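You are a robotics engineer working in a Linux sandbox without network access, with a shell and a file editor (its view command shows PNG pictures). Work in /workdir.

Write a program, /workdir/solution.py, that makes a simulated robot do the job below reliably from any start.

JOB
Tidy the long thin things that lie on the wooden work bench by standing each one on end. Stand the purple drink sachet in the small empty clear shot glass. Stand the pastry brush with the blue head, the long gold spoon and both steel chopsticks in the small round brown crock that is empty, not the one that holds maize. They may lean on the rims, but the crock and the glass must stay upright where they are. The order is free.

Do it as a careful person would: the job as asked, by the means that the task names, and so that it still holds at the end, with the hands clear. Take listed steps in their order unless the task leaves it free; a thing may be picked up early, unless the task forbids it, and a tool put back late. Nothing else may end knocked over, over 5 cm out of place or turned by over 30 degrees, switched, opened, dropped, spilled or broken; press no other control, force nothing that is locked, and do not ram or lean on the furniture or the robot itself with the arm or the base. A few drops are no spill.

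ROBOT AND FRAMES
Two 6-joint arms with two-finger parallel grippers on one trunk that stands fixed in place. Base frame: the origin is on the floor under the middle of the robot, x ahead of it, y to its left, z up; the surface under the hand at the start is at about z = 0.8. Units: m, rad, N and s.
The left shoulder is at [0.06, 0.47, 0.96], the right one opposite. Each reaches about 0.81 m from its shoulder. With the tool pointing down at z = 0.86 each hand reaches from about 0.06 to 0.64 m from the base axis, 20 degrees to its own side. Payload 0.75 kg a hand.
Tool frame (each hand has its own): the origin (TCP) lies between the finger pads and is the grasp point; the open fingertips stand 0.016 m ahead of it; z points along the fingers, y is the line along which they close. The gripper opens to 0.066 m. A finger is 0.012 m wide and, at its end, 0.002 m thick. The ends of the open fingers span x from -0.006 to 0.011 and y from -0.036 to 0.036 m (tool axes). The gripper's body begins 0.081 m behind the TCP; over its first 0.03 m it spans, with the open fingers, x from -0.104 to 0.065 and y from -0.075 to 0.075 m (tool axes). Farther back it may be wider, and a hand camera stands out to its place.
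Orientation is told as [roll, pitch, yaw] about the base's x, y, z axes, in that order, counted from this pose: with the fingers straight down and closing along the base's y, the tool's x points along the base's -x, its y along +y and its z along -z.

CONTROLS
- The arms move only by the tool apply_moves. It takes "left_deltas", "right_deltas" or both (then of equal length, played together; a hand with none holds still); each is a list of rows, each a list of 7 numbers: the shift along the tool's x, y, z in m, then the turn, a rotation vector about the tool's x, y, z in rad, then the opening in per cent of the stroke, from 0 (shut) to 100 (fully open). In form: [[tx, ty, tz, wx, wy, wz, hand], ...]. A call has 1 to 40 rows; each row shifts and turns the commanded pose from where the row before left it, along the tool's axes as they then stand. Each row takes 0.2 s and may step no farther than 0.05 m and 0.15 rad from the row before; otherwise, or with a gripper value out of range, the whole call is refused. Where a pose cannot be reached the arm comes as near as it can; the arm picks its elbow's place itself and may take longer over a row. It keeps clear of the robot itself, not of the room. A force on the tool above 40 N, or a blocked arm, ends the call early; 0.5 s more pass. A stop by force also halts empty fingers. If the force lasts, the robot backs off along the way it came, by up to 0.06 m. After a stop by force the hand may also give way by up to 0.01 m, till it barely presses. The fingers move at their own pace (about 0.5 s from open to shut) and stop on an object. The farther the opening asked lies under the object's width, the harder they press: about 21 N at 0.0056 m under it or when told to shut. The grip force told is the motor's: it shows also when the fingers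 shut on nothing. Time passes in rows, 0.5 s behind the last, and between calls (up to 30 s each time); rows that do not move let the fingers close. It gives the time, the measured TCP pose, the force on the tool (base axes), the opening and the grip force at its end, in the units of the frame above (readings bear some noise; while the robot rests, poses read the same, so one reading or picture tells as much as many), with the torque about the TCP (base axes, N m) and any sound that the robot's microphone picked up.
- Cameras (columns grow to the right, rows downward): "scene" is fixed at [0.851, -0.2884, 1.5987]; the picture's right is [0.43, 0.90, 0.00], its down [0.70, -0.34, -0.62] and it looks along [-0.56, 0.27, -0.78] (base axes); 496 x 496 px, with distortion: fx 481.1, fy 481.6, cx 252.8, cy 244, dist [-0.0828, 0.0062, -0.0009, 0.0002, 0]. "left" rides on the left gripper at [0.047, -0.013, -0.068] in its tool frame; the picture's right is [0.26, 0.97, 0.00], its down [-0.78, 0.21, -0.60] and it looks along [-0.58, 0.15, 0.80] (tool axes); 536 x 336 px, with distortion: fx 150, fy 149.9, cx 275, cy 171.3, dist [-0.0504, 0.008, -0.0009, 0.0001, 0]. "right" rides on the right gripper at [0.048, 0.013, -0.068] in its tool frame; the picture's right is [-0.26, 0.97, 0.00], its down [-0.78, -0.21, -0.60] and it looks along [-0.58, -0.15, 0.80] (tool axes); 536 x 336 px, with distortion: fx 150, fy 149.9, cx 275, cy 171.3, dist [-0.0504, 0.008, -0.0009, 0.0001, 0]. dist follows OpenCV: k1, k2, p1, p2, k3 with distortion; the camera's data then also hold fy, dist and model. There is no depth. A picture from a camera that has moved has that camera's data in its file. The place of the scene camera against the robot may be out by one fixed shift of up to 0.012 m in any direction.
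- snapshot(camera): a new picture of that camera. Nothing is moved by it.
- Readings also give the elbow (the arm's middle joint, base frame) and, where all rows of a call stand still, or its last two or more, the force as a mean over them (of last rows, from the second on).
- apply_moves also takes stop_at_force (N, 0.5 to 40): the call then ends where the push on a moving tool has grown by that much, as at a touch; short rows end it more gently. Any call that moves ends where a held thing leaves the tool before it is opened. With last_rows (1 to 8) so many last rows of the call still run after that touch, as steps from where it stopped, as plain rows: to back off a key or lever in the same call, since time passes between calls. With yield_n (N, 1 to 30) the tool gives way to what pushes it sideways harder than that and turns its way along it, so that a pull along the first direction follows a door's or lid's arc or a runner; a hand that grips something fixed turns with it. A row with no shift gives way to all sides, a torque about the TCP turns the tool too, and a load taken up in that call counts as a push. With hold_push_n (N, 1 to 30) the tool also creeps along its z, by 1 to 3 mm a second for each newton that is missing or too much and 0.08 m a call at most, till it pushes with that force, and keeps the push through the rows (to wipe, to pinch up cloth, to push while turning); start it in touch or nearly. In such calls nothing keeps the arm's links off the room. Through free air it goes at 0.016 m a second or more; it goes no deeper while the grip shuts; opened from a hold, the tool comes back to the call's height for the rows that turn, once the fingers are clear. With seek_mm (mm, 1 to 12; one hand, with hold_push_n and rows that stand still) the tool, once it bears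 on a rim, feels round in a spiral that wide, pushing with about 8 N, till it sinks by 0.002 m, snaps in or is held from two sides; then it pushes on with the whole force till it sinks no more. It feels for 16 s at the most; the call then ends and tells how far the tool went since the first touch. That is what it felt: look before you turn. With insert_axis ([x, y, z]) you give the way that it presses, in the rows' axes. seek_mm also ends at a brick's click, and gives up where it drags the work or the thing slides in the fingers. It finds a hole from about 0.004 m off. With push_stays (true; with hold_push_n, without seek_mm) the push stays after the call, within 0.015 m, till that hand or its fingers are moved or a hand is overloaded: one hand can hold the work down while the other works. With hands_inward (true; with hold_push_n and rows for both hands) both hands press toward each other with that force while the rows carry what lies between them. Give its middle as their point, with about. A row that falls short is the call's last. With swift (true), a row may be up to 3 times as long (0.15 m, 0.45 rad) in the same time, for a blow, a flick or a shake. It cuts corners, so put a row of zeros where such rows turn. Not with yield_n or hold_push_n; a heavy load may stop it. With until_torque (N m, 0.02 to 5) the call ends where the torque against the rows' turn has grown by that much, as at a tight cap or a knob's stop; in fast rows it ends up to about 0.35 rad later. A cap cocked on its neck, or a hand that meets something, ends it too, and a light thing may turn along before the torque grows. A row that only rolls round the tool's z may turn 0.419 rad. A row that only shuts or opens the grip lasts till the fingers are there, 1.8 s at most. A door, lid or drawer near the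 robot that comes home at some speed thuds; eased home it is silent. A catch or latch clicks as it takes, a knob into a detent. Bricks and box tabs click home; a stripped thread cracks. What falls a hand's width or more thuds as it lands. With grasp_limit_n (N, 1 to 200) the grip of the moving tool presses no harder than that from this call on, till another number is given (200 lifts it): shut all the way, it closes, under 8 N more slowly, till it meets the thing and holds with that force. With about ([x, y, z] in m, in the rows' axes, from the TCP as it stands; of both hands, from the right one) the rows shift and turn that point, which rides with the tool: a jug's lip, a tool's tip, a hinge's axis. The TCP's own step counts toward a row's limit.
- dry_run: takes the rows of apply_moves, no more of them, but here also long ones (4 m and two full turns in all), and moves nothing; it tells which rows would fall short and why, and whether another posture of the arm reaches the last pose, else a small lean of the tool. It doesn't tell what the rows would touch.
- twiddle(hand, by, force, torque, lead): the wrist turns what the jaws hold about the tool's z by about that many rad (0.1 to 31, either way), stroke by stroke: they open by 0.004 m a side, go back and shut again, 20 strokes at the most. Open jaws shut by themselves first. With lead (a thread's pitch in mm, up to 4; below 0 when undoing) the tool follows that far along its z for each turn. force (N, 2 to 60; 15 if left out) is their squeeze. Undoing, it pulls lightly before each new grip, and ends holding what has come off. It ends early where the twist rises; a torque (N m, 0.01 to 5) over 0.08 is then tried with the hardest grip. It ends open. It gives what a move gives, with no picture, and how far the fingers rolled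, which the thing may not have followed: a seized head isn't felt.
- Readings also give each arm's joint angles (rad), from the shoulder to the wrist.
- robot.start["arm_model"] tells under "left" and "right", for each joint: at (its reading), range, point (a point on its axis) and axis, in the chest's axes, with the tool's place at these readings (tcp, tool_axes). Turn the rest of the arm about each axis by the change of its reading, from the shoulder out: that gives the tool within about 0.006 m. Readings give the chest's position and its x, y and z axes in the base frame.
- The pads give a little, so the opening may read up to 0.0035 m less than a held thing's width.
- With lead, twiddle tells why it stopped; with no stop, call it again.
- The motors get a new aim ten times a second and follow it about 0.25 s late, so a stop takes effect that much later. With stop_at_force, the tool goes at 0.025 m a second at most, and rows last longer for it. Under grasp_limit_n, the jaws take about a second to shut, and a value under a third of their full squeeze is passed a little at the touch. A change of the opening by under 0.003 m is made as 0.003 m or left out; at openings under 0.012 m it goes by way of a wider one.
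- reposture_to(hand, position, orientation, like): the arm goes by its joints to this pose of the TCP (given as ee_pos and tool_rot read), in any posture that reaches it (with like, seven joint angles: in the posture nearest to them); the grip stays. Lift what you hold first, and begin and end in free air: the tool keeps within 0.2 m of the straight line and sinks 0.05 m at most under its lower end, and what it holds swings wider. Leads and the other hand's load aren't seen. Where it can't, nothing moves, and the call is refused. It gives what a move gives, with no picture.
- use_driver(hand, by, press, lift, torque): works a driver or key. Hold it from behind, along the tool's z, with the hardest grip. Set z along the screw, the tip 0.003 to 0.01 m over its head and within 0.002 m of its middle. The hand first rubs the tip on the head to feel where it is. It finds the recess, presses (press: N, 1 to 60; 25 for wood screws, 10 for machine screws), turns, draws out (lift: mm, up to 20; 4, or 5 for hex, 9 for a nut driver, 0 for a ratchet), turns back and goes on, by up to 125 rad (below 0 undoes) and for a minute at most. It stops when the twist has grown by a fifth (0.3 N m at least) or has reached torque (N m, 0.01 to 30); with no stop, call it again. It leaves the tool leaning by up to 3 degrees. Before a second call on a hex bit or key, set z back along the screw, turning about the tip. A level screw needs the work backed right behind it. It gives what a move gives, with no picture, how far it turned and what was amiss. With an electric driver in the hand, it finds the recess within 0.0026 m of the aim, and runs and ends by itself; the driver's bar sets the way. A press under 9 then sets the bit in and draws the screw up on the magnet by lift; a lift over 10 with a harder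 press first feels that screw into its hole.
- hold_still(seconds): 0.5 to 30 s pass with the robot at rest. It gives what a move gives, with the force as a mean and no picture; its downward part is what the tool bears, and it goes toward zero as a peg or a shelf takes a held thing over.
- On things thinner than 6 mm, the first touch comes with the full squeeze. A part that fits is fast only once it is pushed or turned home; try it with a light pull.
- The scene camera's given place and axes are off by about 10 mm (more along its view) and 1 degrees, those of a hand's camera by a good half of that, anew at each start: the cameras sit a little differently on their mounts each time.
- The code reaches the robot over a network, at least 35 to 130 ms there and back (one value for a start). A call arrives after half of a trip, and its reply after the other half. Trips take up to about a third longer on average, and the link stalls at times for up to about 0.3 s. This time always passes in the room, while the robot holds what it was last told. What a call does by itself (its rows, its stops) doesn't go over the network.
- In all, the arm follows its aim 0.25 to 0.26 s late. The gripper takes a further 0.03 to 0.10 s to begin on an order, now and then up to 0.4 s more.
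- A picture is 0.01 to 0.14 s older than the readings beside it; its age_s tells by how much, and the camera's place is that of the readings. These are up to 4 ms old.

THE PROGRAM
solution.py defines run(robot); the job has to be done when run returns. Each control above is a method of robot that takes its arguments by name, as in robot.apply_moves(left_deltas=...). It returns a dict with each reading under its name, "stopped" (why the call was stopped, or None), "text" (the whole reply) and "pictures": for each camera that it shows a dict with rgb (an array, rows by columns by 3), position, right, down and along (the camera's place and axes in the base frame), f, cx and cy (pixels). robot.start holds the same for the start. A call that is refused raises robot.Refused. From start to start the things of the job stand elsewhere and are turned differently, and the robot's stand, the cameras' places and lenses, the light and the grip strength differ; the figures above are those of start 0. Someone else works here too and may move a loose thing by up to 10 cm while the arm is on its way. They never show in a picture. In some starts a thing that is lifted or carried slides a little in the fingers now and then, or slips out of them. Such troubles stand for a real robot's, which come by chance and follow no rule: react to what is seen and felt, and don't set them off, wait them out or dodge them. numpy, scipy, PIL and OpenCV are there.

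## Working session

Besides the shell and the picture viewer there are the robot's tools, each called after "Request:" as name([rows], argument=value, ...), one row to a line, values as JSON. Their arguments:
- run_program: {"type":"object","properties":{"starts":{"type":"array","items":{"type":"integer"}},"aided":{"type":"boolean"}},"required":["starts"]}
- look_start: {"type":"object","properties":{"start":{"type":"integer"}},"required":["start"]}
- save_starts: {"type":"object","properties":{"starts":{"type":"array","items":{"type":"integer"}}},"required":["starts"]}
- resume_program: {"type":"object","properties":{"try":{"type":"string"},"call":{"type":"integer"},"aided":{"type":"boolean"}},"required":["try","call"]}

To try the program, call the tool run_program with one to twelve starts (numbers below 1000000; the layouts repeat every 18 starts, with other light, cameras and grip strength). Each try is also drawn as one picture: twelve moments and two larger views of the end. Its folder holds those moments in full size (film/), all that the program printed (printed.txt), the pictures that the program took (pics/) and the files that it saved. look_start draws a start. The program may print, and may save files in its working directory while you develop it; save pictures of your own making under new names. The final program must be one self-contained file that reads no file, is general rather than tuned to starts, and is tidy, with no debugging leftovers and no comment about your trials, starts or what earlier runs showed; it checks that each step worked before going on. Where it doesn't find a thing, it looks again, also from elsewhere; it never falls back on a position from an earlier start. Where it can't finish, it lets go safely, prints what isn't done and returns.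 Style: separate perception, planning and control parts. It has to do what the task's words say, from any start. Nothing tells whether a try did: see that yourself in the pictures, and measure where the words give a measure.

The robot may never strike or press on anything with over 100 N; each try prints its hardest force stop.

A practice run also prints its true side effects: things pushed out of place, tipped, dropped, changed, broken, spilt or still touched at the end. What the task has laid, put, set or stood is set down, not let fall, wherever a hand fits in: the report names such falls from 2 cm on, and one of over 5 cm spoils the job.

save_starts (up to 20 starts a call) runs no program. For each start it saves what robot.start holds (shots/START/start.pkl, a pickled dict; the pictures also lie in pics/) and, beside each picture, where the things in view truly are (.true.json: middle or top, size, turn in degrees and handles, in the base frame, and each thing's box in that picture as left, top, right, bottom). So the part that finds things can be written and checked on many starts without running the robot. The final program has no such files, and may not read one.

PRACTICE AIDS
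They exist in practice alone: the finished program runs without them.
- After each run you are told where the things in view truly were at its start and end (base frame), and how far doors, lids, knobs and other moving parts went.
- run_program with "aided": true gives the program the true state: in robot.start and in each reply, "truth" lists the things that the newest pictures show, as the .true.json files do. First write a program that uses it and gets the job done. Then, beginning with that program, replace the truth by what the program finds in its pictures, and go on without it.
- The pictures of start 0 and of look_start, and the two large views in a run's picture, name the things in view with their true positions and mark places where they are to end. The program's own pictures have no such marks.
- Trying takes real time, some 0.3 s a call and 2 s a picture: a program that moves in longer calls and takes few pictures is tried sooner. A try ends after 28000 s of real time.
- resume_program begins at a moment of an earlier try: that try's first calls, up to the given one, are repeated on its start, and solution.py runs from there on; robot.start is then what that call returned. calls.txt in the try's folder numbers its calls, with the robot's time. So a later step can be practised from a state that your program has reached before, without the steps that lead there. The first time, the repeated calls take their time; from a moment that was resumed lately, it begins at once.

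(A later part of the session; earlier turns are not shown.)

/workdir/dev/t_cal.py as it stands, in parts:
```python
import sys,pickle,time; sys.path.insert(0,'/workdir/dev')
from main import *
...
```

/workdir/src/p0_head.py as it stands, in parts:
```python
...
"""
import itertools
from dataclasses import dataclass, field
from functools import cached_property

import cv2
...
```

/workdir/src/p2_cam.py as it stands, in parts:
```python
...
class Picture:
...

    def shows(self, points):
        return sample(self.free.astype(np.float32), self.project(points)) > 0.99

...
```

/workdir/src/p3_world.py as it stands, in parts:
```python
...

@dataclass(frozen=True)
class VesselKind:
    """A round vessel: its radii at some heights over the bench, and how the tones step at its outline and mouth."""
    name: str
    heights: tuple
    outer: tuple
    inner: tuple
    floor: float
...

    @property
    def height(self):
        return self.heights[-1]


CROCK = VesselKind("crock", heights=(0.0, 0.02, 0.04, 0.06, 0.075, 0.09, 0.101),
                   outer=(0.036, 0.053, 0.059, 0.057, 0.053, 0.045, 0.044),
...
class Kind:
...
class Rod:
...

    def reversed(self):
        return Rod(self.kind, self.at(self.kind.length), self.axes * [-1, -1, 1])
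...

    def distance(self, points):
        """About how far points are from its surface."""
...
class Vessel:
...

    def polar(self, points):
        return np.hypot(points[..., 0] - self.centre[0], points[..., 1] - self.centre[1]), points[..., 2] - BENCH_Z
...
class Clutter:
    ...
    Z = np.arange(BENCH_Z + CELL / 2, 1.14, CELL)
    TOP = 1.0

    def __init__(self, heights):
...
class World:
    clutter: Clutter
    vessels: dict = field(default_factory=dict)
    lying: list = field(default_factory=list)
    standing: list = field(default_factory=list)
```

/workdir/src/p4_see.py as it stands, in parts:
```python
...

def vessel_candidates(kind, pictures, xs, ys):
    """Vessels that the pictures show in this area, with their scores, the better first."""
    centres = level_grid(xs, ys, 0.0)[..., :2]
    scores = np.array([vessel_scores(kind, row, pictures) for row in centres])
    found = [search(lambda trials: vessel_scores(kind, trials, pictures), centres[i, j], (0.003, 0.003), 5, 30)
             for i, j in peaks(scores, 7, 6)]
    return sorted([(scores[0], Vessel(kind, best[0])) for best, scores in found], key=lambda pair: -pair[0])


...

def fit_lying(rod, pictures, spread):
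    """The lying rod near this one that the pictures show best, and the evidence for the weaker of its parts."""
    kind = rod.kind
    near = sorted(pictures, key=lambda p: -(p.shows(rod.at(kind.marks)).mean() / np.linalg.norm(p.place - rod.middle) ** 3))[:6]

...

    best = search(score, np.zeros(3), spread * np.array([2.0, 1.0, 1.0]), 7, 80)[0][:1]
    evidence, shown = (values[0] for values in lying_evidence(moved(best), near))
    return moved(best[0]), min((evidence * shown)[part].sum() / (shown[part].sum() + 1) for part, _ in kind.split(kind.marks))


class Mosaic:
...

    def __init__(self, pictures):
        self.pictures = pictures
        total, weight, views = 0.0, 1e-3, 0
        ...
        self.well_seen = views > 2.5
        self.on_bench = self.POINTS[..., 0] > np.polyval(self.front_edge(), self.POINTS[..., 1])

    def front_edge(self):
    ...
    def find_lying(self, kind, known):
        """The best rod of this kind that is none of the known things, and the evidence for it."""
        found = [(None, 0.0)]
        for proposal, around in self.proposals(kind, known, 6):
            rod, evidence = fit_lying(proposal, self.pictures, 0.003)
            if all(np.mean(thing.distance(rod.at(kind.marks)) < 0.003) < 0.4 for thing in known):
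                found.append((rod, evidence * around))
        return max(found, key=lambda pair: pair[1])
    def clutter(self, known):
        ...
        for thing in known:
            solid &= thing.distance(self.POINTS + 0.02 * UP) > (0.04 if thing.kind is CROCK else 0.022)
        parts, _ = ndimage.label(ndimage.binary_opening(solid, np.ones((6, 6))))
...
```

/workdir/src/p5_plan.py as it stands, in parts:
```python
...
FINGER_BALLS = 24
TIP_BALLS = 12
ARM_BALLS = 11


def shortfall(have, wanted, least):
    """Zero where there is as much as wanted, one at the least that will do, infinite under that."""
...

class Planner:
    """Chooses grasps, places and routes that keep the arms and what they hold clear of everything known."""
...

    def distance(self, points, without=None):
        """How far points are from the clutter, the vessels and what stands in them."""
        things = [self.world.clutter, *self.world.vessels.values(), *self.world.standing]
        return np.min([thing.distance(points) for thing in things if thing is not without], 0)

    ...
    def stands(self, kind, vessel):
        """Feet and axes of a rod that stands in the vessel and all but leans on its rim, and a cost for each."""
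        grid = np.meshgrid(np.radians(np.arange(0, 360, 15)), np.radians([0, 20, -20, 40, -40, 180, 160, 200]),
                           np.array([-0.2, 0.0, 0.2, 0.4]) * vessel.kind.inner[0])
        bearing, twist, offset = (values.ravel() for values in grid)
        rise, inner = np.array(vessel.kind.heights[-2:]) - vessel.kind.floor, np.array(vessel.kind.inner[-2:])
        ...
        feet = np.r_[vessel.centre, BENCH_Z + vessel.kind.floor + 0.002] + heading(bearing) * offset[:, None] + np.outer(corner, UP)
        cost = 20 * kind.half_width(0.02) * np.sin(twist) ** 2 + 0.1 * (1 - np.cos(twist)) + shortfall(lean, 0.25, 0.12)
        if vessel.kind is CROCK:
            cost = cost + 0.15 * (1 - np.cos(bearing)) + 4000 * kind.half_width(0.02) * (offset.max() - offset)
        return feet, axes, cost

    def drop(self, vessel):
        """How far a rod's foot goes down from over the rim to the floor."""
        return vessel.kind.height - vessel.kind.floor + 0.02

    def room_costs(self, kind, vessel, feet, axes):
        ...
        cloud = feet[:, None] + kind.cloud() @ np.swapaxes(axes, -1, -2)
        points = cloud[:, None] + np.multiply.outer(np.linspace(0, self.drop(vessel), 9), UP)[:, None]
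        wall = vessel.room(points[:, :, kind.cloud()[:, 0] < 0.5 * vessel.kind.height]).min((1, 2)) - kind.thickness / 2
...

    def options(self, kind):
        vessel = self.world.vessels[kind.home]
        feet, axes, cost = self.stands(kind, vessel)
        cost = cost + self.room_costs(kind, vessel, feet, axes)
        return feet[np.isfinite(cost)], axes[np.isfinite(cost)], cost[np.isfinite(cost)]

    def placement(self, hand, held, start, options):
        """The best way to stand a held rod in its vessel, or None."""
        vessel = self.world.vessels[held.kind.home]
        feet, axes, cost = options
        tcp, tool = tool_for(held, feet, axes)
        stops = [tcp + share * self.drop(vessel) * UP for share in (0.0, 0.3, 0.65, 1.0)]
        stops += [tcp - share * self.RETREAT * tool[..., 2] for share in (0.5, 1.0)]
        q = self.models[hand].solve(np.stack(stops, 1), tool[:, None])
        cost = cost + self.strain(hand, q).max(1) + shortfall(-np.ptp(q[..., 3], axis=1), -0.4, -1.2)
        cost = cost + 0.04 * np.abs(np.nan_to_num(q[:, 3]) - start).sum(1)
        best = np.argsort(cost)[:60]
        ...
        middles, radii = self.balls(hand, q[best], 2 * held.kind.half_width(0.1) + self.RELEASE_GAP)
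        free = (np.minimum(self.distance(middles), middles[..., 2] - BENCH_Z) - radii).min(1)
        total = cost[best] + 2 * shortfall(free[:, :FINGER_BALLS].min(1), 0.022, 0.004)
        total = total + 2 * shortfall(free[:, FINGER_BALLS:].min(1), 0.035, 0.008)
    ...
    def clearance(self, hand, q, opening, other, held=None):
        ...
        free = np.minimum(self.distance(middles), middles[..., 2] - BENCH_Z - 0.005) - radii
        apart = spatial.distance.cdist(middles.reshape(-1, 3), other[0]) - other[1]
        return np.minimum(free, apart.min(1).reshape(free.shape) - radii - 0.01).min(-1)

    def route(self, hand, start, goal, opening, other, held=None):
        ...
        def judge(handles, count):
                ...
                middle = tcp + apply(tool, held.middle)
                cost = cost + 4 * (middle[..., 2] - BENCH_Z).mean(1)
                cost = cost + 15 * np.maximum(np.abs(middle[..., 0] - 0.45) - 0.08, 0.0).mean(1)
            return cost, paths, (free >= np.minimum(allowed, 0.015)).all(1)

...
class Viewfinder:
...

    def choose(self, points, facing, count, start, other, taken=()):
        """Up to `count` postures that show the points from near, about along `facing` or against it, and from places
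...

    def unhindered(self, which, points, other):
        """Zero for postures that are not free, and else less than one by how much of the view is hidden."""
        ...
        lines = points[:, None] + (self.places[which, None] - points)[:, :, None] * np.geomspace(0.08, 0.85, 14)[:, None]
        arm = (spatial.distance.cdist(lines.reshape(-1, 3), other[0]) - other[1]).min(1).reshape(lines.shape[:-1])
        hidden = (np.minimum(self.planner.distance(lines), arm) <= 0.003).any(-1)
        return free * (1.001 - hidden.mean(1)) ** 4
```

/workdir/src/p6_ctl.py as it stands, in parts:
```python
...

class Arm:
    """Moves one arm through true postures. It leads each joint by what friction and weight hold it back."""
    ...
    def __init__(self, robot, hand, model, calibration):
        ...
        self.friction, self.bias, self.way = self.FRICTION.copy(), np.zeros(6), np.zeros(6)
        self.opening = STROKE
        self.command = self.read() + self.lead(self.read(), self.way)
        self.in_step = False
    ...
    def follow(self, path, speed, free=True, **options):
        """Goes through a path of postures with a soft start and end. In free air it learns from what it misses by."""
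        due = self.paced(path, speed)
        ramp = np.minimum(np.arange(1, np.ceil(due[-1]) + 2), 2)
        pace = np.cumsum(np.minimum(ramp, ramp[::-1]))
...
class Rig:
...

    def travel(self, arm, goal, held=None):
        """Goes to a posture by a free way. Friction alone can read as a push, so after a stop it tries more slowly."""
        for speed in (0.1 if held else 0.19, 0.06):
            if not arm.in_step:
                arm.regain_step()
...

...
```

View /workdir/pics/a.png

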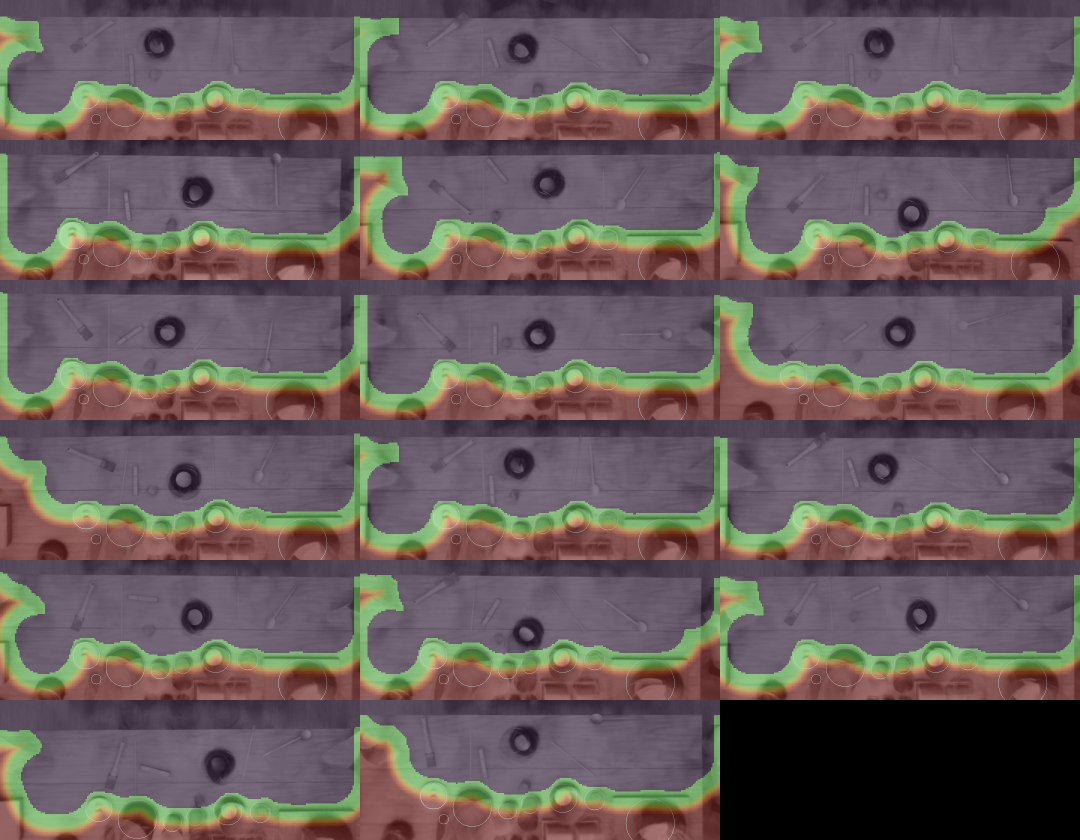

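View /workdir/pics/b.png

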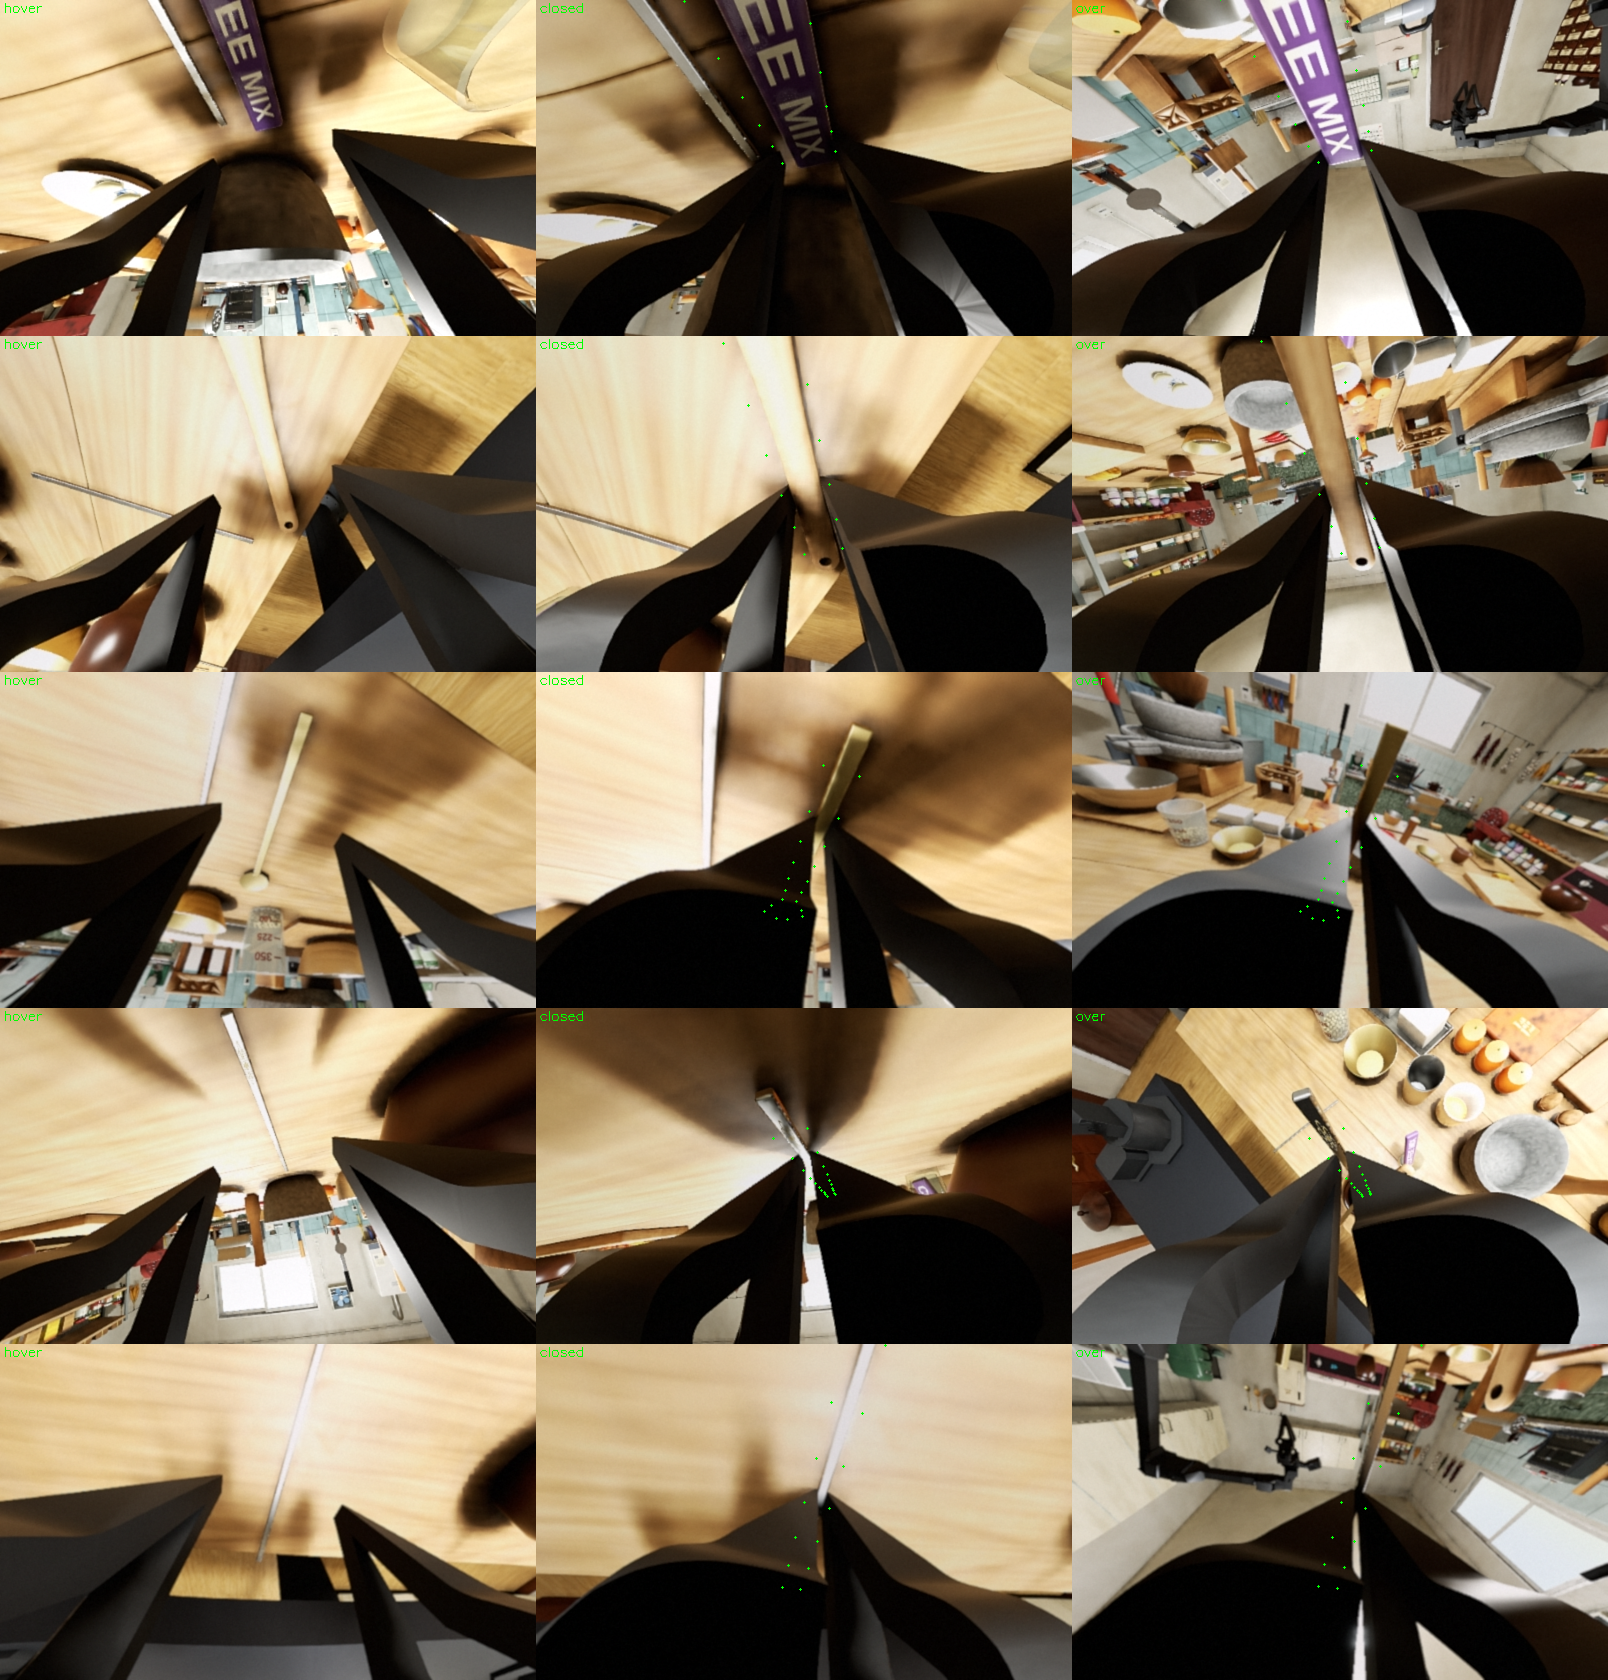

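```bash
cd /workdir && grep -h MOVED runs/00[89]*/printed.txt | awk '{print $3,$4}' | sort | uniq -c; python3 - <<'E'
import sys; sys.path.insert(0,'dev')
from sub import sub
sub('src/p0_head.py','import itertools\nfrom dataclasses import dataclass, field\n','import itertools\nfrom collections import Counter\nfrom dataclasses import dataclass, field, replace\n')
sub('src/p2_cam.py','''    def shows(self, points):
''','''    def blank(self, points, radius):
        """Takes what lies within a radius of these points out of the picture."""
        local = (points - self.place) @ self.axes
        sizes = self.focal[0] * radius / np.maximum(local[:, 2], 0.02)
        free = self.free.astype(np.uint8)
        for (column, row), size in zip(self.pixels(local), sizes):
            cv2.circle(free, (round(column), round(row)), round(size), 0, -1)
        self.free = free > 0

    def shows(self, points):
''')
sub('src/p3_world.py','''    TOP = 1.0
''','')
sub('src/p3_world.py','''    clutter: Clutter
    vessels: dict = field(default_factory=dict)
    lying: list = field(default_factory=list)
    standing: list = field(default_factory=list)
''','''    """What is known of the bench. `edge` gives the x of its front edge as a polynomial of y."""
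    clutter: Clutter
    edge: np.ndarray = None
    vessels: dict = field(default_factory=dict)
    lying: list = field(default_factory=list)
    standing: list = field(default_factory=list)

    @property
    def things(self):
        return [*self.vessels.values(), *self.lying, *self.standing]
''')
sub('src/p3_world.py','@dataclass\nclass Rod:','@dataclass(eq=False)\nclass Rod:')
sub('src/p3_world.py','@dataclass\nclass Vessel:','@dataclass(eq=False)\nclass Vessel:')
sub('src/p3_world.py','''    def polar(self, points):''','''    @property
    def top(self):
        """The middle of its rim."""
        return np.r_[self.centre, BENCH_Z + self.kind.height]

    def polar(self, points):''')
sub('src/p3_world.py','''    def reversed(self):''','''    def at_height(self, z):
        return self.at((z - self.foot[2]) / self.axes[2, 0])

    def reversed(self):''')
sub('src/p4_see.py','''def vessel_candidates(kind, pictures, xs, ys):
    """Vessels that the pictures show in this area, with their scores, the better first."""
    centres = level_grid(xs, ys, 0.0)[..., :2]
    scores = np.array([vessel_scores(kind, row, pictures) for row in centres])
    found = [search(lambda trials: vessel_scores(kind, trials, pictures), centres[i, j], (0.003, 0.003), 5, 30)
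             for i, j in peaks(scores, 7, 6)]
    return sorted([(scores[0], Vessel(kind, best[0])) for best, scores in found], key=lambda pair: -pair[0])
''','''def fit_vessel(vessel, pictures):
    """The vessel near this one that the pictures show best, and its score."""
    best, scores = search(lambda trials: vessel_scores(vessel.kind, trials, pictures), vessel.centre, (0.003, 0.003), 5, 30)
    return Vessel(vessel.kind, best[0]), scores[0]


def vessel_candidates(kind, pictures, low, high):
    """Vessels that the pictures show between these corners, with their scores, the better first."""
    centres = level_grid(np.arange(low[0], high[0], 0.004), np.arange(low[1], high[1], 0.004), 0.0)[..., :2]
    scores = np.array([vessel_scores(kind, row, pictures) for row in centres])
    found = [fit_vessel(Vessel(kind, centres[i, j]), pictures) for i, j in peaks(scores, 7, 6)]
    return sorted(found, key=lambda pair: -pair[1])


def holds_maize(vessel, pictures):
    """Whether the vessel's mouth looks light and yellow."""
    points = vessel.top + np.multiply.outer([0.2, 0.45, 0.7], vessel.kind.inner[-1] * heading(np.arange(0.0, 6.0, 0.5)))
    tones = np.array([sample(p.tones, p.project(points), np.nan) for p in pictures if np.linalg.norm(p.place - vessel.top) < 0.4])
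    tones = tones[np.isfinite(tones[..., 0])]
    return np.sum((tones[:, 0] > -0.7) & (tones[:, 2] < -0.4)) > 0.3 * len(tones)


def has_moved(vessel, picture):
    """Whether the picture shows the vessel much better elsewhere than in its place."""
    elsewhere = vessel_candidates(vessel.kind, [picture], vessel.centre - 0.12, vessel.centre + 0.12)[0][1]
    return elsewhere > fit_vessel(vessel, [picture])[1] + 0.15
''')
sub('src/p4_see.py','''def fit_lying(rod, pictures, spread):
    """The lying rod near this one that the pictures show best, and the evidence for the weaker of its parts."""
    kind = rod.kind
''','''def fit_lying(rod, pictures, leeway):
    """The lying rod near this one, and about `leeway` along it, that the pictures show best.

    With it come the evidence at each of its marks and how well each is shown.
    """
    kind = rod.kind
''')
sub('src/p4_see.py','''    best = search(score, np.zeros(3), spread * np.array([2.0, 1.0, 1.0]), 7, 80)[0][:1]
    evidence, shown = (values[0] for values in lying_evidence(moved(best), near))
    return moved(best[0]), min((evidence * shown)[part].sum() / (shown[part].sum() + 1) for part, _ in kind.split(kind.marks))
''','''    best = search(score, np.zeros(3), [leeway, 0.003, 0.003], 6, 80)[0]
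    best = search(score, best, [leeway, 0.0003, 0.0003], 3, 50)[0][:1]
    evidence, shown = lying_evidence(moved(best), near)
    return moved(best[0]), evidence[0], shown[0]


def mean_evidence(evidence, shown):
    return (evidence * shown).sum() / (shown.sum() + 1)


def fit_newcomer(rod, centre, normal, ranges, pictures, counts):
    """Finds a rod that the second of two pictures from one place shows and the first doesn't. Gives the evidence too.

    It lies in the plane of this rod that has this normal, turned about the centre, shifted sideways and slid along itself
    within the ranges. `counts` tells of points whether they can be expected to show.
    """
    before, after = pictures
    change, sideways = after.tones - before.tones, unit(np.cross(normal, rod.axes[:, 0]))

    def moved(changes):
        angle, shift, slide = np.clip(changes, -np.array(ranges), ranges).T
        turns = turn(np.outer(angle, normal))
        feet = centre + np.outer(shift, sideways) + apply(turns, rod.foot - centre + np.outer(slide, rod.axes[:, 0]))
        return Rod(rod.kind, feet, turns @ rod.axes)

    def judge(changes):
        rods = moved(changes)
        evidence = edge_evidence(*cross_sections(rods, after, change), 0.12)
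        points = rods.foot[:, None] + rod.kind.marks[:, None] * rods.axes[:, None, :, 0]
        return np.nan_to_num(evidence), np.isfinite(evidence) & counts(points)

    def score(changes):
        evidence, shown = judge(changes)
        return (shown * (evidence - 0.2)).sum(1) - ((changes / ranges) ** 2).sum(1)

    grid = level_grid(np.arange(-ranges[0], ranges[0], 0.012), np.arange(-ranges[1], ranges[1], 0.001), 0.0).reshape(-1, 3)
    best = search(score, grid[np.argsort(-score(grid))[:6]], [0.008, 0.0006, 0.5 * ranges[2]], 6, 120)[0][:1]
    found = moved(best)
    return Rod(rod.kind, found.foot[0], found.axes[0]), mean_evidence(*judge(best))


def fit_held(held, pose, vessel, pictures):
    """How a rod (tool frame) sits in the fingers, in which it may have turned and slid, and the evidence for that."""
    tips = pose[0] + pose[1] @ held.at((np.array([np.mean(TIP_X), 0.0, TIP_Z]) - held.foot) @ held.axes[:, 0])

    def counts(points):
        return (np.linalg.norm(points - tips, axis=-1) > 0.015) & (points[..., 2] > vessel.top[2])

    rod, evidence = fit_newcomer(held.placed(*pose), tips, pose[1][:, 1], (0.6, 0.006, 0.03), pictures, counts)
    return rod.seen_from(*pose), evidence


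def fit_standing(rod, vessel, pictures):
    """How a rod that was let go in this pose now stands out of the vessel's mouth, and the evidence for that."""
    centre = rod.at_height(vessel.top[2])
    sight = unit((centre - pictures[0].place) * [1, 1, 0])
    return fit_newcomer(rod, centre, sight, (0.8, 1.5 * vessel.kind.inner[-1], 0.03), pictures,
                        lambda points: points[..., 2] > vessel.top[2])
''')
sub('src/p4_see.py','def __init__(self, pictures):\n        self.pictures','def __init__(self, pictures, edge=None):\n        self.pictures')
sub('src/p4_see.py','''        self.on_bench = self.POINTS[..., 0] > np.polyval(self.front_edge(), self.POINTS[..., 1])
''','''        self.edge = self.front_edge() if edge is None else edge
        self.on_bench = self.POINTS[..., 0] > np.polyval(self.edge, self.POINTS[..., 1])
''')
sub('src/p4_see.py','''        """The best rod of this kind that is none of the known things, and the evidence for it."""''','''        """The best rod of this kind that is none of the known things, and the evidence for the weaker of its parts."""''')
sub('src/p4_see.py','''            rod, evidence = fit_lying(proposal, self.pictures, 0.003)
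''','''            rod, evidence, shown = fit_lying(proposal, self.pictures, 0.012)
''')
sub('src/p4_see.py','''                found.append((rod, evidence * around))''','''                found.append((rod, around * min(mean_evidence(evidence[part], shown[part]) for part, _ in kind.split(kind.marks))))''')
sub('src/p4_see.py','thing.kind is CROCK','thing.kind == CROCK')
# planning
sub('src/p5_plan.py','''        grid = np.meshgrid(np.radians(np.arange(0, 360, 15)), np.radians([0, 20, -20, 40, -40, 180, 160, 200]),
                           np.array([-0.2, 0.0, 0.2, 0.4]) * vessel.kind.inner[0])
''','''        offsets = vessel.kind.inner[0] * np.array([1.0, 0.8, 0.6, 0.4]) - 0.006 - 0.6 * kind.half_width(0.02)
        grid = np.meshgrid(np.radians(np.arange(0, 360, 15)), np.radians([0, 20, -20, 40, -40, 180, 160, 200]), offsets)
''')
sub('src/p5_plan.py','''0.1 * (1 - np.cos(twist)) + shortfall(lean, 0.25, 0.12)
        if vessel.kind is CROCK:
            cost = cost + 0.15 * (1 - np.cos(bearing)) + 4000 * kind.half_width(0.02) * (offset.max() - offset)
        return feet, axes, cost
''','''0.1 * (1 - np.cos(twist))
        if vessel.kind == GLASS:
            return feet, axes, cost + shortfall(lean, 0.25, 0.12)
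        return feet, axes, cost + shortfall(lean, 0.16, 0.1) + 0.15 * (1 - np.cos(bearing)) + 70 * (offset.max() - offset)
''')
sub('src/p5_plan.py','''    def options(self, kind):
        vessel = self.world.vessels[kind.home]
        feet, axes, cost = self.stands(kind, vessel)
        cost = cost + self.room_costs(kind, vessel, feet, axes)
''','''    def options(self, kind, like=None):
        """The stands that have room, with their costs. Those near a given rod's are preferred."""
        vessel = self.world.vessels[kind.home]
        feet, axes, cost = self.stands(kind, vessel)
        cost = cost + self.room_costs(kind, vessel, feet, axes)
        if like:
            cost = cost + 2 * np.linalg.norm(axes - like.axes, axis=(1, 2))
''')
sub('src/p5_plan.py','''    def placement(self, hand, held, start, options):
        """The best way to stand a held rod in its vessel, or None."""
        vessel = self.world.vessels[held.kind.home]
        feet, axes, cost = options
        tcp, tool = tool_for(held, feet, axes)
        stops = [tcp + share * self.drop(vessel) * UP for share in (0.0, 0.3, 0.65, 1.0)]
        stops += [tcp - share * self.RETREAT * tool[..., 2] for share in (0.5, 1.0)]
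        q = self.models[hand].solve(np.stack(stops, 1), tool[:, None])
''','''    def stops(self, hand, held, feet, axes):
        """Postures on the way down into the vessel and on the way back from the rod, for these stands."""
        tcp, tool = tool_for(held, feet, axes)
        places = [tcp + share * self.drop(held.kind.home) * UP for share in (1.0, 0.65, 0.3, 0.0)]
        places += [tcp - share * self.RETREAT * tool[..., 2] for share in (0.5, 1.0)]
        return self.models[hand].solve(np.stack(places, -2), tool[..., None, :, :])

    def placement(self, hand, held, start, options, other=None):
        """The best way to stand a held rod in its vessel, or None. `other` holds the balls of the other arm."""
        feet, axes, cost = options
        q = self.stops(hand, held, feet, axes)
''')
sub('src/p5_plan.py','np.nan_to_num(q[:, 3]) - start','np.nan_to_num(q[:, 0]) - start')
sub('src/p5_plan.py','''        free = (np.minimum(self.distance(middles), middles[..., 2] - BENCH_Z) - radii).min(1)
''','''        free = np.minimum(self.distance(middles), middles[..., 2] - BENCH_Z)
        free = ((np.minimum(free, distance_to_balls(middles, other)) if other else free) - radii).min(1)
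''')
sub('src/p5_plan.py','''        apart = spatial.distance.cdist(middles.reshape(-1, 3), other[0]) - other[1]
        return np.minimum(free, apart.min(1).reshape(free.shape) - radii - 0.01).min(-1)
''','''        return np.minimum(free, distance_to_balls(middles, other) - radii - 0.01).min(-1)
''')
sub('src/p5_plan.py','''        arm = (spatial.distance.cdist(lines.reshape(-1, 3), other[0]) - other[1]).min(1).reshape(lines.shape[:-1])
        hidden = (np.minimum(self.planner.distance(lines), arm) <= 0.003).any(-1)
''','''        hidden = (np.minimum(self.planner.distance(lines), distance_to_balls(lines, other)) <= 0.003).any(-1)
''')
sub('src/p5_plan.py','''def shortfall(''','''def distance_to_balls(points, balls):
    middles, radii = balls
    flat = points.reshape(-1, 3)
    parts = np.array_split(flat, 1 + len(flat) // 5000)
    return np.concatenate([(spatial.distance.cdist(part, middles) - radii).min(1) for part in parts]).reshape(points.shape[:-1])


def shortfall(''')
sub('src/p5_plan.py','''    def drop(self, vessel):
        """How far a rod's foot goes down from over the rim to the floor."""
        return vessel.kind.height - vessel.kind.floor + 0.02
''','''    @staticmethod
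    def drop(home):
        """How far a rod's foot goes down from over the rim to the floor."""
        return home.height - home.floor + 0.02
''')
sub('src/p5_plan.py','self.drop(vessel), 9','self.drop(vessel.kind), 9')
sub('src/p5_plan.py','''    def distance(self, points, without=None):''','''    def distance(self, points):''')
sub('src/p5_plan.py',' for thing in things if thing is not without]',' for thing in things]')
sub('src/p5_plan.py','''                cost = cost + 4 * (middle[..., 2] - BENCH_Z).mean(1)
                cost = cost + 15 * np.maximum(np.abs(middle[..., 0] - 0.45) - 0.08, 0.0).mean(1)
''','''                margin = np.minimum(middle[..., 0] - np.polyval(self.world.edge, middle[..., 1]),
                                    self.world.clutter.distance(middle * [1, 1, 0] + (BENCH_Z + 0.01) * UP))
                cost = cost + (4 * (middle[..., 2] - BENCH_Z) + 15 * np.maximum(0.07 - margin, 0.0)).mean(1)
''')
sub('src/p5_plan.py','TIP_BALLS = 12\n','')
# control
sub('src/p6_ctl.py','''        due = self.paced(path, speed)
        ramp''','''        if not self.in_step:
            self.regain_step()
        due = self.paced(path, speed)
        ramp''')
sub('src/p6_ctl.py','''            if not arm.in_step:
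                arm.regain_step()
''','')
sub('src/p6_ctl.py','''        self.opening = STROKE
        self.command''','''        self.opening, self.held = STROKE, None
        self.command''')
sub('src/p6_ctl.py','''    def travel(self, arm, goal, held=None):''','''    def travel(self, arm, goal):''')
sub('src/p6_ctl.py','(0.1 if held else 0.19, 0.06)','(0.1 if arm.held else 0.19, 0.06)')
sub('src/p6_ctl.py','self.balls(self.other(arm)), held)','self.balls(self.other(arm)), arm.held)')
s=open('src/p6_ctl.py').read()
s=s[:s.index('    def view(self')]+'''    def post(self, arm, points, facing, busy, taken=()):
        """Takes the arm to where its camera sees these points, clear of the busy balls and away from places taken."""
        taken = list(taken)
        for _ in range(3):
            goal = self.viewfinders[arm.hand].choose(points, facing, arm.posture, busy, taken)
            if goal is None:
                break
            taken.append(goal.place)
            arm.opening = STROKE
            try:
                return self.travel(arm, goal.posture)
            except Setback:
                continue
        raise Setback(f"no good place for the {arm.hand} camera")

    def inspect(self, points, count, taken=()):
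        """Pictures of these points from above, from new places, without what stands in the vessels."""
        arm, pictures = self.arms["right" if points[:, 1].mean() < 0 else "left"], []
        self.rest(self.other(arm))
        for _ in range(count):
            self.post(arm, points, UP, self.balls(self.other(arm)), [p.place for p in [*taken, *pictures]])
            pictures.append(arm.look())
            for rod in self.world.standing:
                pictures[-1].blank(rod.at(rod.kind.marks), 0.018)
        return pictures
'''
open('src/p6_ctl.py','w').write(s)
s=open('src/p5_plan.py').read()
a=s.index('    def choose(self'); b=s.index('    def unhindered(')
s=s[:a]+'''    def choose(self, points, facing, start, other, taken):
        """A view of the points from near, about along `facing` or against it and unlike those from the places taken.

        `other` holds the balls of the other arm. None if there is no free one.
        """
        rays = points - self.places[:, None]
        shown = (sample(self.open, self.picture.pixels(rays @ self.axes)) > 0.5).mean(1)
        sight = unit(rays.mean(1))
        distance = np.linalg.norm(rays, axis=-1).mean(1) / 0.19
        score = shown ** 6 * (0.35 + np.abs(sight @ facing)) * np.minimum(distance ** 2, 1 / distance)
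        score *= np.clip(1 - 1.5 * sight[:, 2], 0.3, 1.5) / (1 + 0.07 * np.abs(self.postures - start).sum(1))
        for place in taken:
            score *= np.minimum(np.linalg.norm(sight - unit(points.mean(0) - place), axis=1) / 0.45, 1.0)
        best, best_score = None, 0.0
        for batch in np.split(np.argsort(-score)[:6000], 30):
            if score[batch[0]] <= best_score:
                break
            scores = score[batch] * self.unhindered(batch, points, other)
            if scores.max() > best_score:
                k, best_score = batch[scores.argmax()], scores.max()
                best = View(self.postures[k], self.places[k])
        return best

'''+s[b:]
s=s.replace('''class Planner:''','''@dataclass
class View:
    posture: np.ndarray
    place: np.ndarray


class Planner:''')
open('src/p5_plan.py','w').write(s)
E
cat > src/p7_job.py <<'E'


class Handling:
    """One try at standing one rod in its vessel. One hand works, and the other one's camera watches."""

    SEEN = 0.25

    def __init__(self, rig, rod):
        self.rig, self.planner, self.kind = rig, rig.planner, rod.kind
        plan = self.planner.pick_and_place(rod)
        if plan is None:
            raise Setback("no way to take it and stand it was found")
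        self.grasp, self.stand = plan[0], plan[1].rod
        self.arm = rig.arms[self.grasp.hand]
        self.watcher = rig.other(self.arm)
        self.vessel = rig.world.vessels[self.kind.home]
        self.drop = self.planner.drop(self.kind.home) * UP
        self.background = None

    def approach(self, taken):
        """Takes the hand over the rod, and the watcher to a place that is not one of those taken."""
        arm, stand = self.arm, self.stand
        self.rig.rest(self.watcher)
        tcp, tool = tool_for(self.grasp.held, self.grasp.rod.foot, self.grasp.rod.axes)
        arm.opening = STROKE
        self.rig.travel(arm, arm.model.solve(tcp + self.planner.HOVER * UP, tool))
        postures = np.vstack([arm.posture, self.planner.stops(arm.hand, self.grasp.held, stand.foot, stand.axes)])
        middles, radii = self.planner.balls(arm.hand, postures, 0.04)
        line = stand.at(np.linspace(0.0, self.kind.length, 10)) + self.drop
        busy = np.vstack([*middles, line]), np.r_[np.tile(radii, len(postures)), np.zeros(len(line))]
        self.rig.post(self.watcher, np.vstack([self.vessel.top, line[:6:2]]), stand.axes[:, 1], busy, taken)

    def aim(self):
        """Makes sure that the rod still lies under the hand, and corrects the grasp by what the hand's camera shows."""
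        rod, evidence, shown = fit_lying(self.grasp.rod, [self.arm.look()], 0.0)
        if mean_evidence(evidence, shown) < self.SEEN:
            raise Setback("it no longer lies where it was seen")
        self.grasp = replace(self.grasp, rod=rod)

    def touch_down(self, held):
        """Lowers the hand over the rod's place on the bench till it no longer follows its command."""
        arm = self.arm
        tcp, tool = tool_for(held, self.grasp.rod.foot, self.grasp.rod.axes)
        last = tcp + 0.012 * UP
        arm.settle(last, tool, 0.06, 0.002)
        for height in (0.001, -0.002, -0.004, -0.006):
            arm.glide(tcp + height * UP, tool, 0.03, start=last, free=False)
            last = tcp + height * UP
            if height < 0 and arm.pose[0][2] - last[2] > 0.0018:
                break
        arm.ease()

    def rise(self):
        tcp, tool = self.arm.pose
        self.arm.glide(tcp + self.planner.HOVER * UP, tool, 0.05)

    def gripping(self):
        """Whether the fingers stand about as far apart as the rod is wide."""
        width = 2 * self.kind.half_width(self.grasp.station)
        return max(0.002, width - 0.007) < self.arm.gap < width + 0.004

    def pick(self):
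        arm = self.arm
        arm.opening = self.grasp.opening
        try:
            self.touch_down(self.grasp.held)
            arm.grip(0.0, grasp_limit_n=self.kind.squeeze)
            if arm.gap > 2 * self.kind.half_width(self.grasp.station) + 0.002:
                arm.grip(0.0)
            if not self.gripping():
                raise Setback(f"the fingers closed to {arm.gap:.4f} m, which is not its width")
        except Setback:
            arm.grip(self.grasp.opening)
            self.rise()
            raise
        arm.held = self.grasp.held
        self.background = self.watcher.look()

    def watch(self):
        """How the watcher sees the rod sit in the fingers, or None if it doesn't see it, and the watcher's picture."""
        picture = self.watcher.look()
        held, evidence = fit_held(self.arm.held, self.arm.pose, self.vessel, (self.background, picture))
        return held if evidence >= self.SEEN else None, picture

    def carry(self):
        """Brings the rod over its vessel, and corrects for how it has moved in the fingers, till it hangs right."""
        arm = self.arm
        for _ in range(5):
            tcp, tool = tool_for(arm.held, self.stand.foot, self.stand.axes)
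            goal = arm.model.solve(tcp + self.drop, tool)
            if np.abs(goal - arm.posture).max() > 0.25:
                self.rig.travel(arm, goal)
            arm.settle(tcp + self.drop, tool, 0.05, 0.002, arm.held.foot)
            if not self.gripping():
                raise Setback("it slipped out of the fingers")
            held, picture = self.watch()
            if held is None:
                raise Setback("the other hand's camera doesn't see it over its vessel")
            if np.linalg.norm(held.foot - arm.held.foot) < 0.003:
                if has_moved(self.vessel, picture):
                    raise VesselMoved(f"the {self.vessel.kind.name} is no longer in its place")
                return
            arm.held = held
            placement = self.planner.placement(arm.hand, held, arm.posture, self.planner.options(self.kind, self.stand),
                                               self.rig.balls(self.watcher))
            if placement is None:
                raise Setback("it can't be stood as it now sits in the fingers")
            self.stand = placement.rod
        raise Setback("it keeps moving in the fingers")

    def lower(self):
        """Lowers the rod to the vessel's floor. If it doesn't go in, it is raised again."""
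        arm = self.arm
        tcp, tool = tool_for(arm.held, self.stand.foot, self.stand.axes)
        try:
            arm.settle(tcp + 0.6 * self.drop, tool, 0.05, 0.002, arm.held.foot)
            arm.settle(tcp, tool, 0.05, 0.003, arm.held.foot)
            held, _ = self.watch()
            if held and self.vessel.room(held.placed(*arm.pose).at_height(self.vessel.top[2] - 1e-6)) < -0.004:
                arm.held = held
                raise Setback("it missed the vessel's mouth")
        except Setback:
            if self.gripping():
                arm.glide(tcp + self.drop, tool, 0.05)
            raise

    def let_go(self):
        """Opens the fingers and draws them back, if there is room behind."""
        arm = self.arm
        arm.held = None
        arm.grip(2 * self.kind.half_width(self.grasp.station) + self.planner.RELEASE_GAP)
        tcp, tool = arm.pose
        goal = tcp - self.planner.RETREAT * tool[:, 2]
        postures = arm.model.solve(np.array([tcp, goal]), tool)
        if np.isfinite(postures).all():
            here, there = self.planner.clearance(arm.hand, postures, arm.opening, self.rig.balls(self.watcher))
            if there > min(here - 0.005, 0.0):
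                arm.glide(goal, tool, 0.05)

    def put_back(self):
        """Lays the rod down where it was taken from."""
        arm = self.arm
        self.rig.rest(self.watcher)
        tcp, tool = tool_for(self.grasp.held, self.grasp.rod.foot, self.grasp.rod.axes)
        self.rig.travel(arm, arm.model.solve(tcp + self.planner.HOVER * UP, tool))
        self.touch_down(self.grasp.held)
        arm.held = None
        arm.grip(self.grasp.opening)
        self.rise()

    def standing(self):
        """The rod as the watcher sees it stand in the vessel, or None."""
        rod, evidence = fit_standing(self.stand, self.vessel, (self.background, self.watcher.look()))
        inside = self.vessel.room(rod.at_height(self.vessel.top[2] - 1e-6)) > -0.012
        return rod if evidence >= self.SEEN and inside else None
E
cat >> src/p7_job.py <<'E'


class Job:
    """Finds the things and has them stood in their vessels one by one. After a setback it looks again and retries."""

    TRIES = 6
    FOUND, HINT = 0.3, 0.15

    def __init__(self, robot):
        self.rig = Rig(robot)
        self.world = self.rig.world
        self.todo, self.unconfirmed = list(JOB), []
        self.leads, self.posts = {}, {kind: [] for kind in JOB}
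        self.mosaic = None

    def take_stock(self):
        """Looks over the whole bench, calibrates, and finds the vessels, the rods and the clutter."""
        world, pictures = self.world, self.rig.survey()
        self.rig.calibrate(pictures)
        self.mosaic = Mosaic(pictures)
        world.edge = self.mosaic.edge
        corners = (world.edge[1] + 0.02, -0.6), (0.68, 0.6)
        candidates = {kind: [vessel for vessel, _ in vessel_candidates(kind, pictures, *corners)
                             if kind.clear or not holds_maize(vessel, pictures)] for kind in (GLASS, CROCK)}
        world.vessels.update({kind: found[0] for kind, found in candidates.items() if found})
        for kind in JOB:
            rod, evidence = self.mosaic.find_lying(kind, world.things)
            if evidence >= self.FOUND:
                world.lying.append(rod)
            elif rod:
                self.leads[kind] = rod.middle
        for kind, found in candidates.items():
            self.confirm_vessel(kind, found)

    def confirm_vessel(self, kind, candidates):
        """Looks at the candidates from near, and keeps the first that is such a vessel."""
        for vessel in candidates[:4]:
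            self.world.vessels[kind] = vessel
            self.world.clutter = self.mosaic.clutter(self.world.things)
            pictures = self.rig.inspect(np.array([vessel.top, np.r_[vessel.centre, BENCH_Z]]), 3)
            vessel, score = fit_vessel(vessel, pictures)
            if score >= 0.18 and (kind.clear or not holds_maize(vessel, pictures)):
                self.world.vessels[kind] = vessel
                return
        self.world.vessels.pop(kind, None)
        self.world.clutter = self.mosaic.clutter(self.world.things)

    def around(self, place, taken=()):
        """Pictures of the bench around a place."""
        x = np.clip(place[0], np.polyval(self.world.edge, place[1]) + 0.08, 0.54)
        middle = np.array([x, np.clip(place[1], -0.52, 0.52), BENCH_Z])
        return self.rig.inspect(middle + 0.13 * heading(np.arange(6) * np.pi / 3), 3, taken)

    def follow_vessel(self, old):
        """Finds a vessel again that was moved, with all that stands in it."""
        found = vessel_candidates(old.kind, self.around(old.top), old.centre - 0.13, old.centre + 0.13)
        shift = np.r_[found[0][0].centre - old.centre, 0.0]
        for rod in self.world.standing:
            rod.foot = rod.foot + shift * (rod.kind.home == old.kind)
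        self.confirm_vessel(old.kind, [vessel for vessel, _ in found])

    def search(self, kind, places):
        """Looks for a lying rod that isn't known yet, around one place after another. Follows up what it half sees."""
        places, pictures, hints = list(places), [], 2
        while places:
            pictures += self.around(places.pop(0), pictures)
            rod, evidence = Mosaic(pictures, self.world.edge).find_lying(kind, self.world.things)
            if evidence >= self.FOUND:
                self.world.lying.append(rod)
                return rod
            if evidence >= self.HINT and hints:
                places.insert(0, rod.middle)
                hints -= 1
        return None

    def locate(self, kind):
        """A lying rod of this kind. If none is known, the whole bench is searched, first where one was last seen."""
        known = [rod for rod in self.world.lying if rod.kind == kind]
        if known:
            return known[0]
        lead = self.leads.get(kind, self.world.vessels[kind.home].top)
        strip = [np.array([np.polyval(self.world.edge, y) + 0.13, y, BENCH_Z]) for y in np.linspace(-0.48, 0.48, 6)]
        return self.search(kind, [lead] + sorted(strip, key=lambda place: np.linalg.norm(place - lead)))

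    def tidy(self, rod):
        """Stands a rod in its vessel. Returns whether it was seen to stand there."""
        kind = rod.kind
        try:
            handling = Handling(self.rig, rod)
            handling.approach(self.posts[kind])
            handling.aim()
            handling.pick()
        finally:
            self.world.lying.remove(rod)
            self.leads[kind] = rod.middle
        arm = handling.arm
        try:
            handling.rise()
            handling.carry()
            handling.lower()
        except Setback as setback:
            arm.grip(0.0)
            if handling.gripping():
                self.posts[kind].append(handling.background.place)
                handling.put_back()
                raise
            self.leads[kind] = arm.held.placed(*arm.pose).middle
            handling.let_go()
            standing = handling.standing()
            if standing is None:
                raise setback
        else:
            self.leads[kind] = handling.vessel.top
            handling.let_go()
            standing = handling.standing()
        self.world.standing.append(standing or handling.stand)
        return standing is not None

    def check_bench(self):
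        """Looks around the vessels for rods that have fallen out, and puts these on the list again."""
        for vessel in self.world.vessels.values():
            mosaic = Mosaic(self.around(vessel.top), self.world.edge)
            for kind in dict.fromkeys(kind for kind in JOB if kind.home == vessel.kind and kind not in self.todo):
                rod, evidence = mosaic.find_lying(kind, self.world.things)
                if evidence >= self.HINT and self.search(kind, [rod.middle]):
                    self.todo.append(kind)
                    if kind in self.unconfirmed:
                        self.unconfirmed.remove(kind)

    def work(self):
        tries = Counter()
        for _ in range(2):
            while due := [kind for kind in self.todo
                          if kind.home in self.world.vessels and tries[kind] < self.TRIES * JOB.count(kind)]:
                kind = due[0]
                tries[kind] += 1
                try:
                    rod = self.locate(kind)
                    if rod is None:
                        tries[kind] += self.TRIES // 2
                        raise Setback("it was not found on the bench")
                    if not self.tidy(rod):
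                        self.unconfirmed.append(kind)
                    self.todo.remove(kind)
                except Setback as setback:
                    print(f"Setback with the {kind.name}: {setback}.")
                    if any(arm.held for arm in self.rig.arms.values()):
                        raise
                    if isinstance(setback, VesselMoved):
                        self.follow_vessel(self.world.vessels[kind.home])
            left = len(self.todo)
            self.check_bench()
            if len(self.todo) == left:
                break

    def finish(self):
        """Takes the hands clear and tells what isn't done."""
        for arm in self.rig.arms.values():
            try:
                self.rig.rest(arm)
            except Setback as setback:
                print(f"The {arm.hand} arm is not at rest: {setback}.")
        for kind in self.todo:
            print(f"Not done: a {kind.name} doesn't stand in the {kind.home.name}.")
        for kind in self.unconfirmed:
            print(f"Not confirmed: a {kind.name} was let go in the {kind.home.name}, but wasn't seen there afterwards.")
        if not self.todo and not self.unconfirmed:
            print("Done: each thing was seen to stand in its vessel.")


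def run(robot):
    job = Job(robot)
    try:
        job.take_stock()
        job.work()
    except Setback as setback:
        print(f"Can't go on: {setback}.")
    job.finish()
E
python3 - <<'E'
import sys; sys.path.insert(0,'/workdir/dev')
from sub import sub
sub('src/p6_ctl.py','''class Arm:''','''class VesselMoved(Setback):
    """A vessel is not where it was found."""


class Arm:''')
E
sh dev/build.sh; cd dev; grep -n "vessel_candidates" t_*.py | head -3; cat > t_new.py <<'E'
from t_rod import *
for run in RUNS[int(sys.argv[1])::2]:
    s,log,x=load(run); known=pickle.load(open(f'/workdir/runs/{run}/known.pkl','rb')); v=[k for k in known if k.kind==CROCK][0]; g=[k for k in known if k.kind==GLASS][0]
    P=v.top+np.multiply.outer([0.2,.45,.7],.037*heading(np.arange(0,6.,.5))).reshape(-1,3)
    T=np.concatenate([sample(p.tones,p.project(P),np.nan) for p in x['pics'] if np.linalg.norm(p.place-P[0])<.4]); T=T[np.isfinite(T[:,0])]
    print(run[4:].ljust(8),'yellow %.2f'%np.mean((T[:,0]>-.7)&(T[:,2]<-.4)),end=' ')
    for e in x['ev']:
        if e[0]=='glass':
            c=vessel_candidates(GLASS,e[1],g.centre-.15,g.centre+.15); print('glass %.2f d %.1f next %.2f'%(c[0][1],1000*np.linalg.norm(c[0][0].centre-g.centre),c[1][1]),end=' ')
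        if e[0]=='hover' and isinstance(e[2],Grasp):
            r=min([k for k in known if k.kind==e[2].rod.kind],key=lambda k:np.linalg.norm(k.middle-e[2].rod.middle))
            if r.axes[:,0]@e[2].rod.axes[:,0]<0: r=r.reversed()
            f,ev,sh=fit_lying(r,e[1],0.); off=Rod.lying(r.kind,r.place+np.r_[.04*r.axes[:2,1],0]); _,e2,s2=fit_lying(off,e[1],0.)
            print('| %.2f/%.2f %+.1f'%(mean_evidence(ev,sh),mean_evidence(e2,s2),1000*(f.at(e[2].station)-r.at(e[2].station))@r.axes[:,1]),end=' ')
    print(flush=True)
E
python3 t_new.py 0 > /tmp/a & python3 t_new.py 1 > /tmp/b; wait; cat /tmp/a /tmp/b
```

```text
      1 [ 2.
      1 [-0. 4.
      5 long spoon
      2 pastry brush
      2 steel chopstick
t_ves4.py:7:        F=vessel_candidates(kind,x['pics'],np.arange(.3,.78,.005),np.arange(-.65,.65,.005))
start0   yellow 0.00 start1   yellow 0.00 Traceback (most recent call last):
  File "/workdir/dev/t_new.py", line 7, in <module>
    for e in x['ev']:
             ~^^^^^^
KeyError: 'ev'
Traceback (most recent call last):
  File "/workdir/dev/t_new.py", line 7, in <module>
    for e in x['ev']:
             ~^^^^^^
KeyError: 'ev'
```

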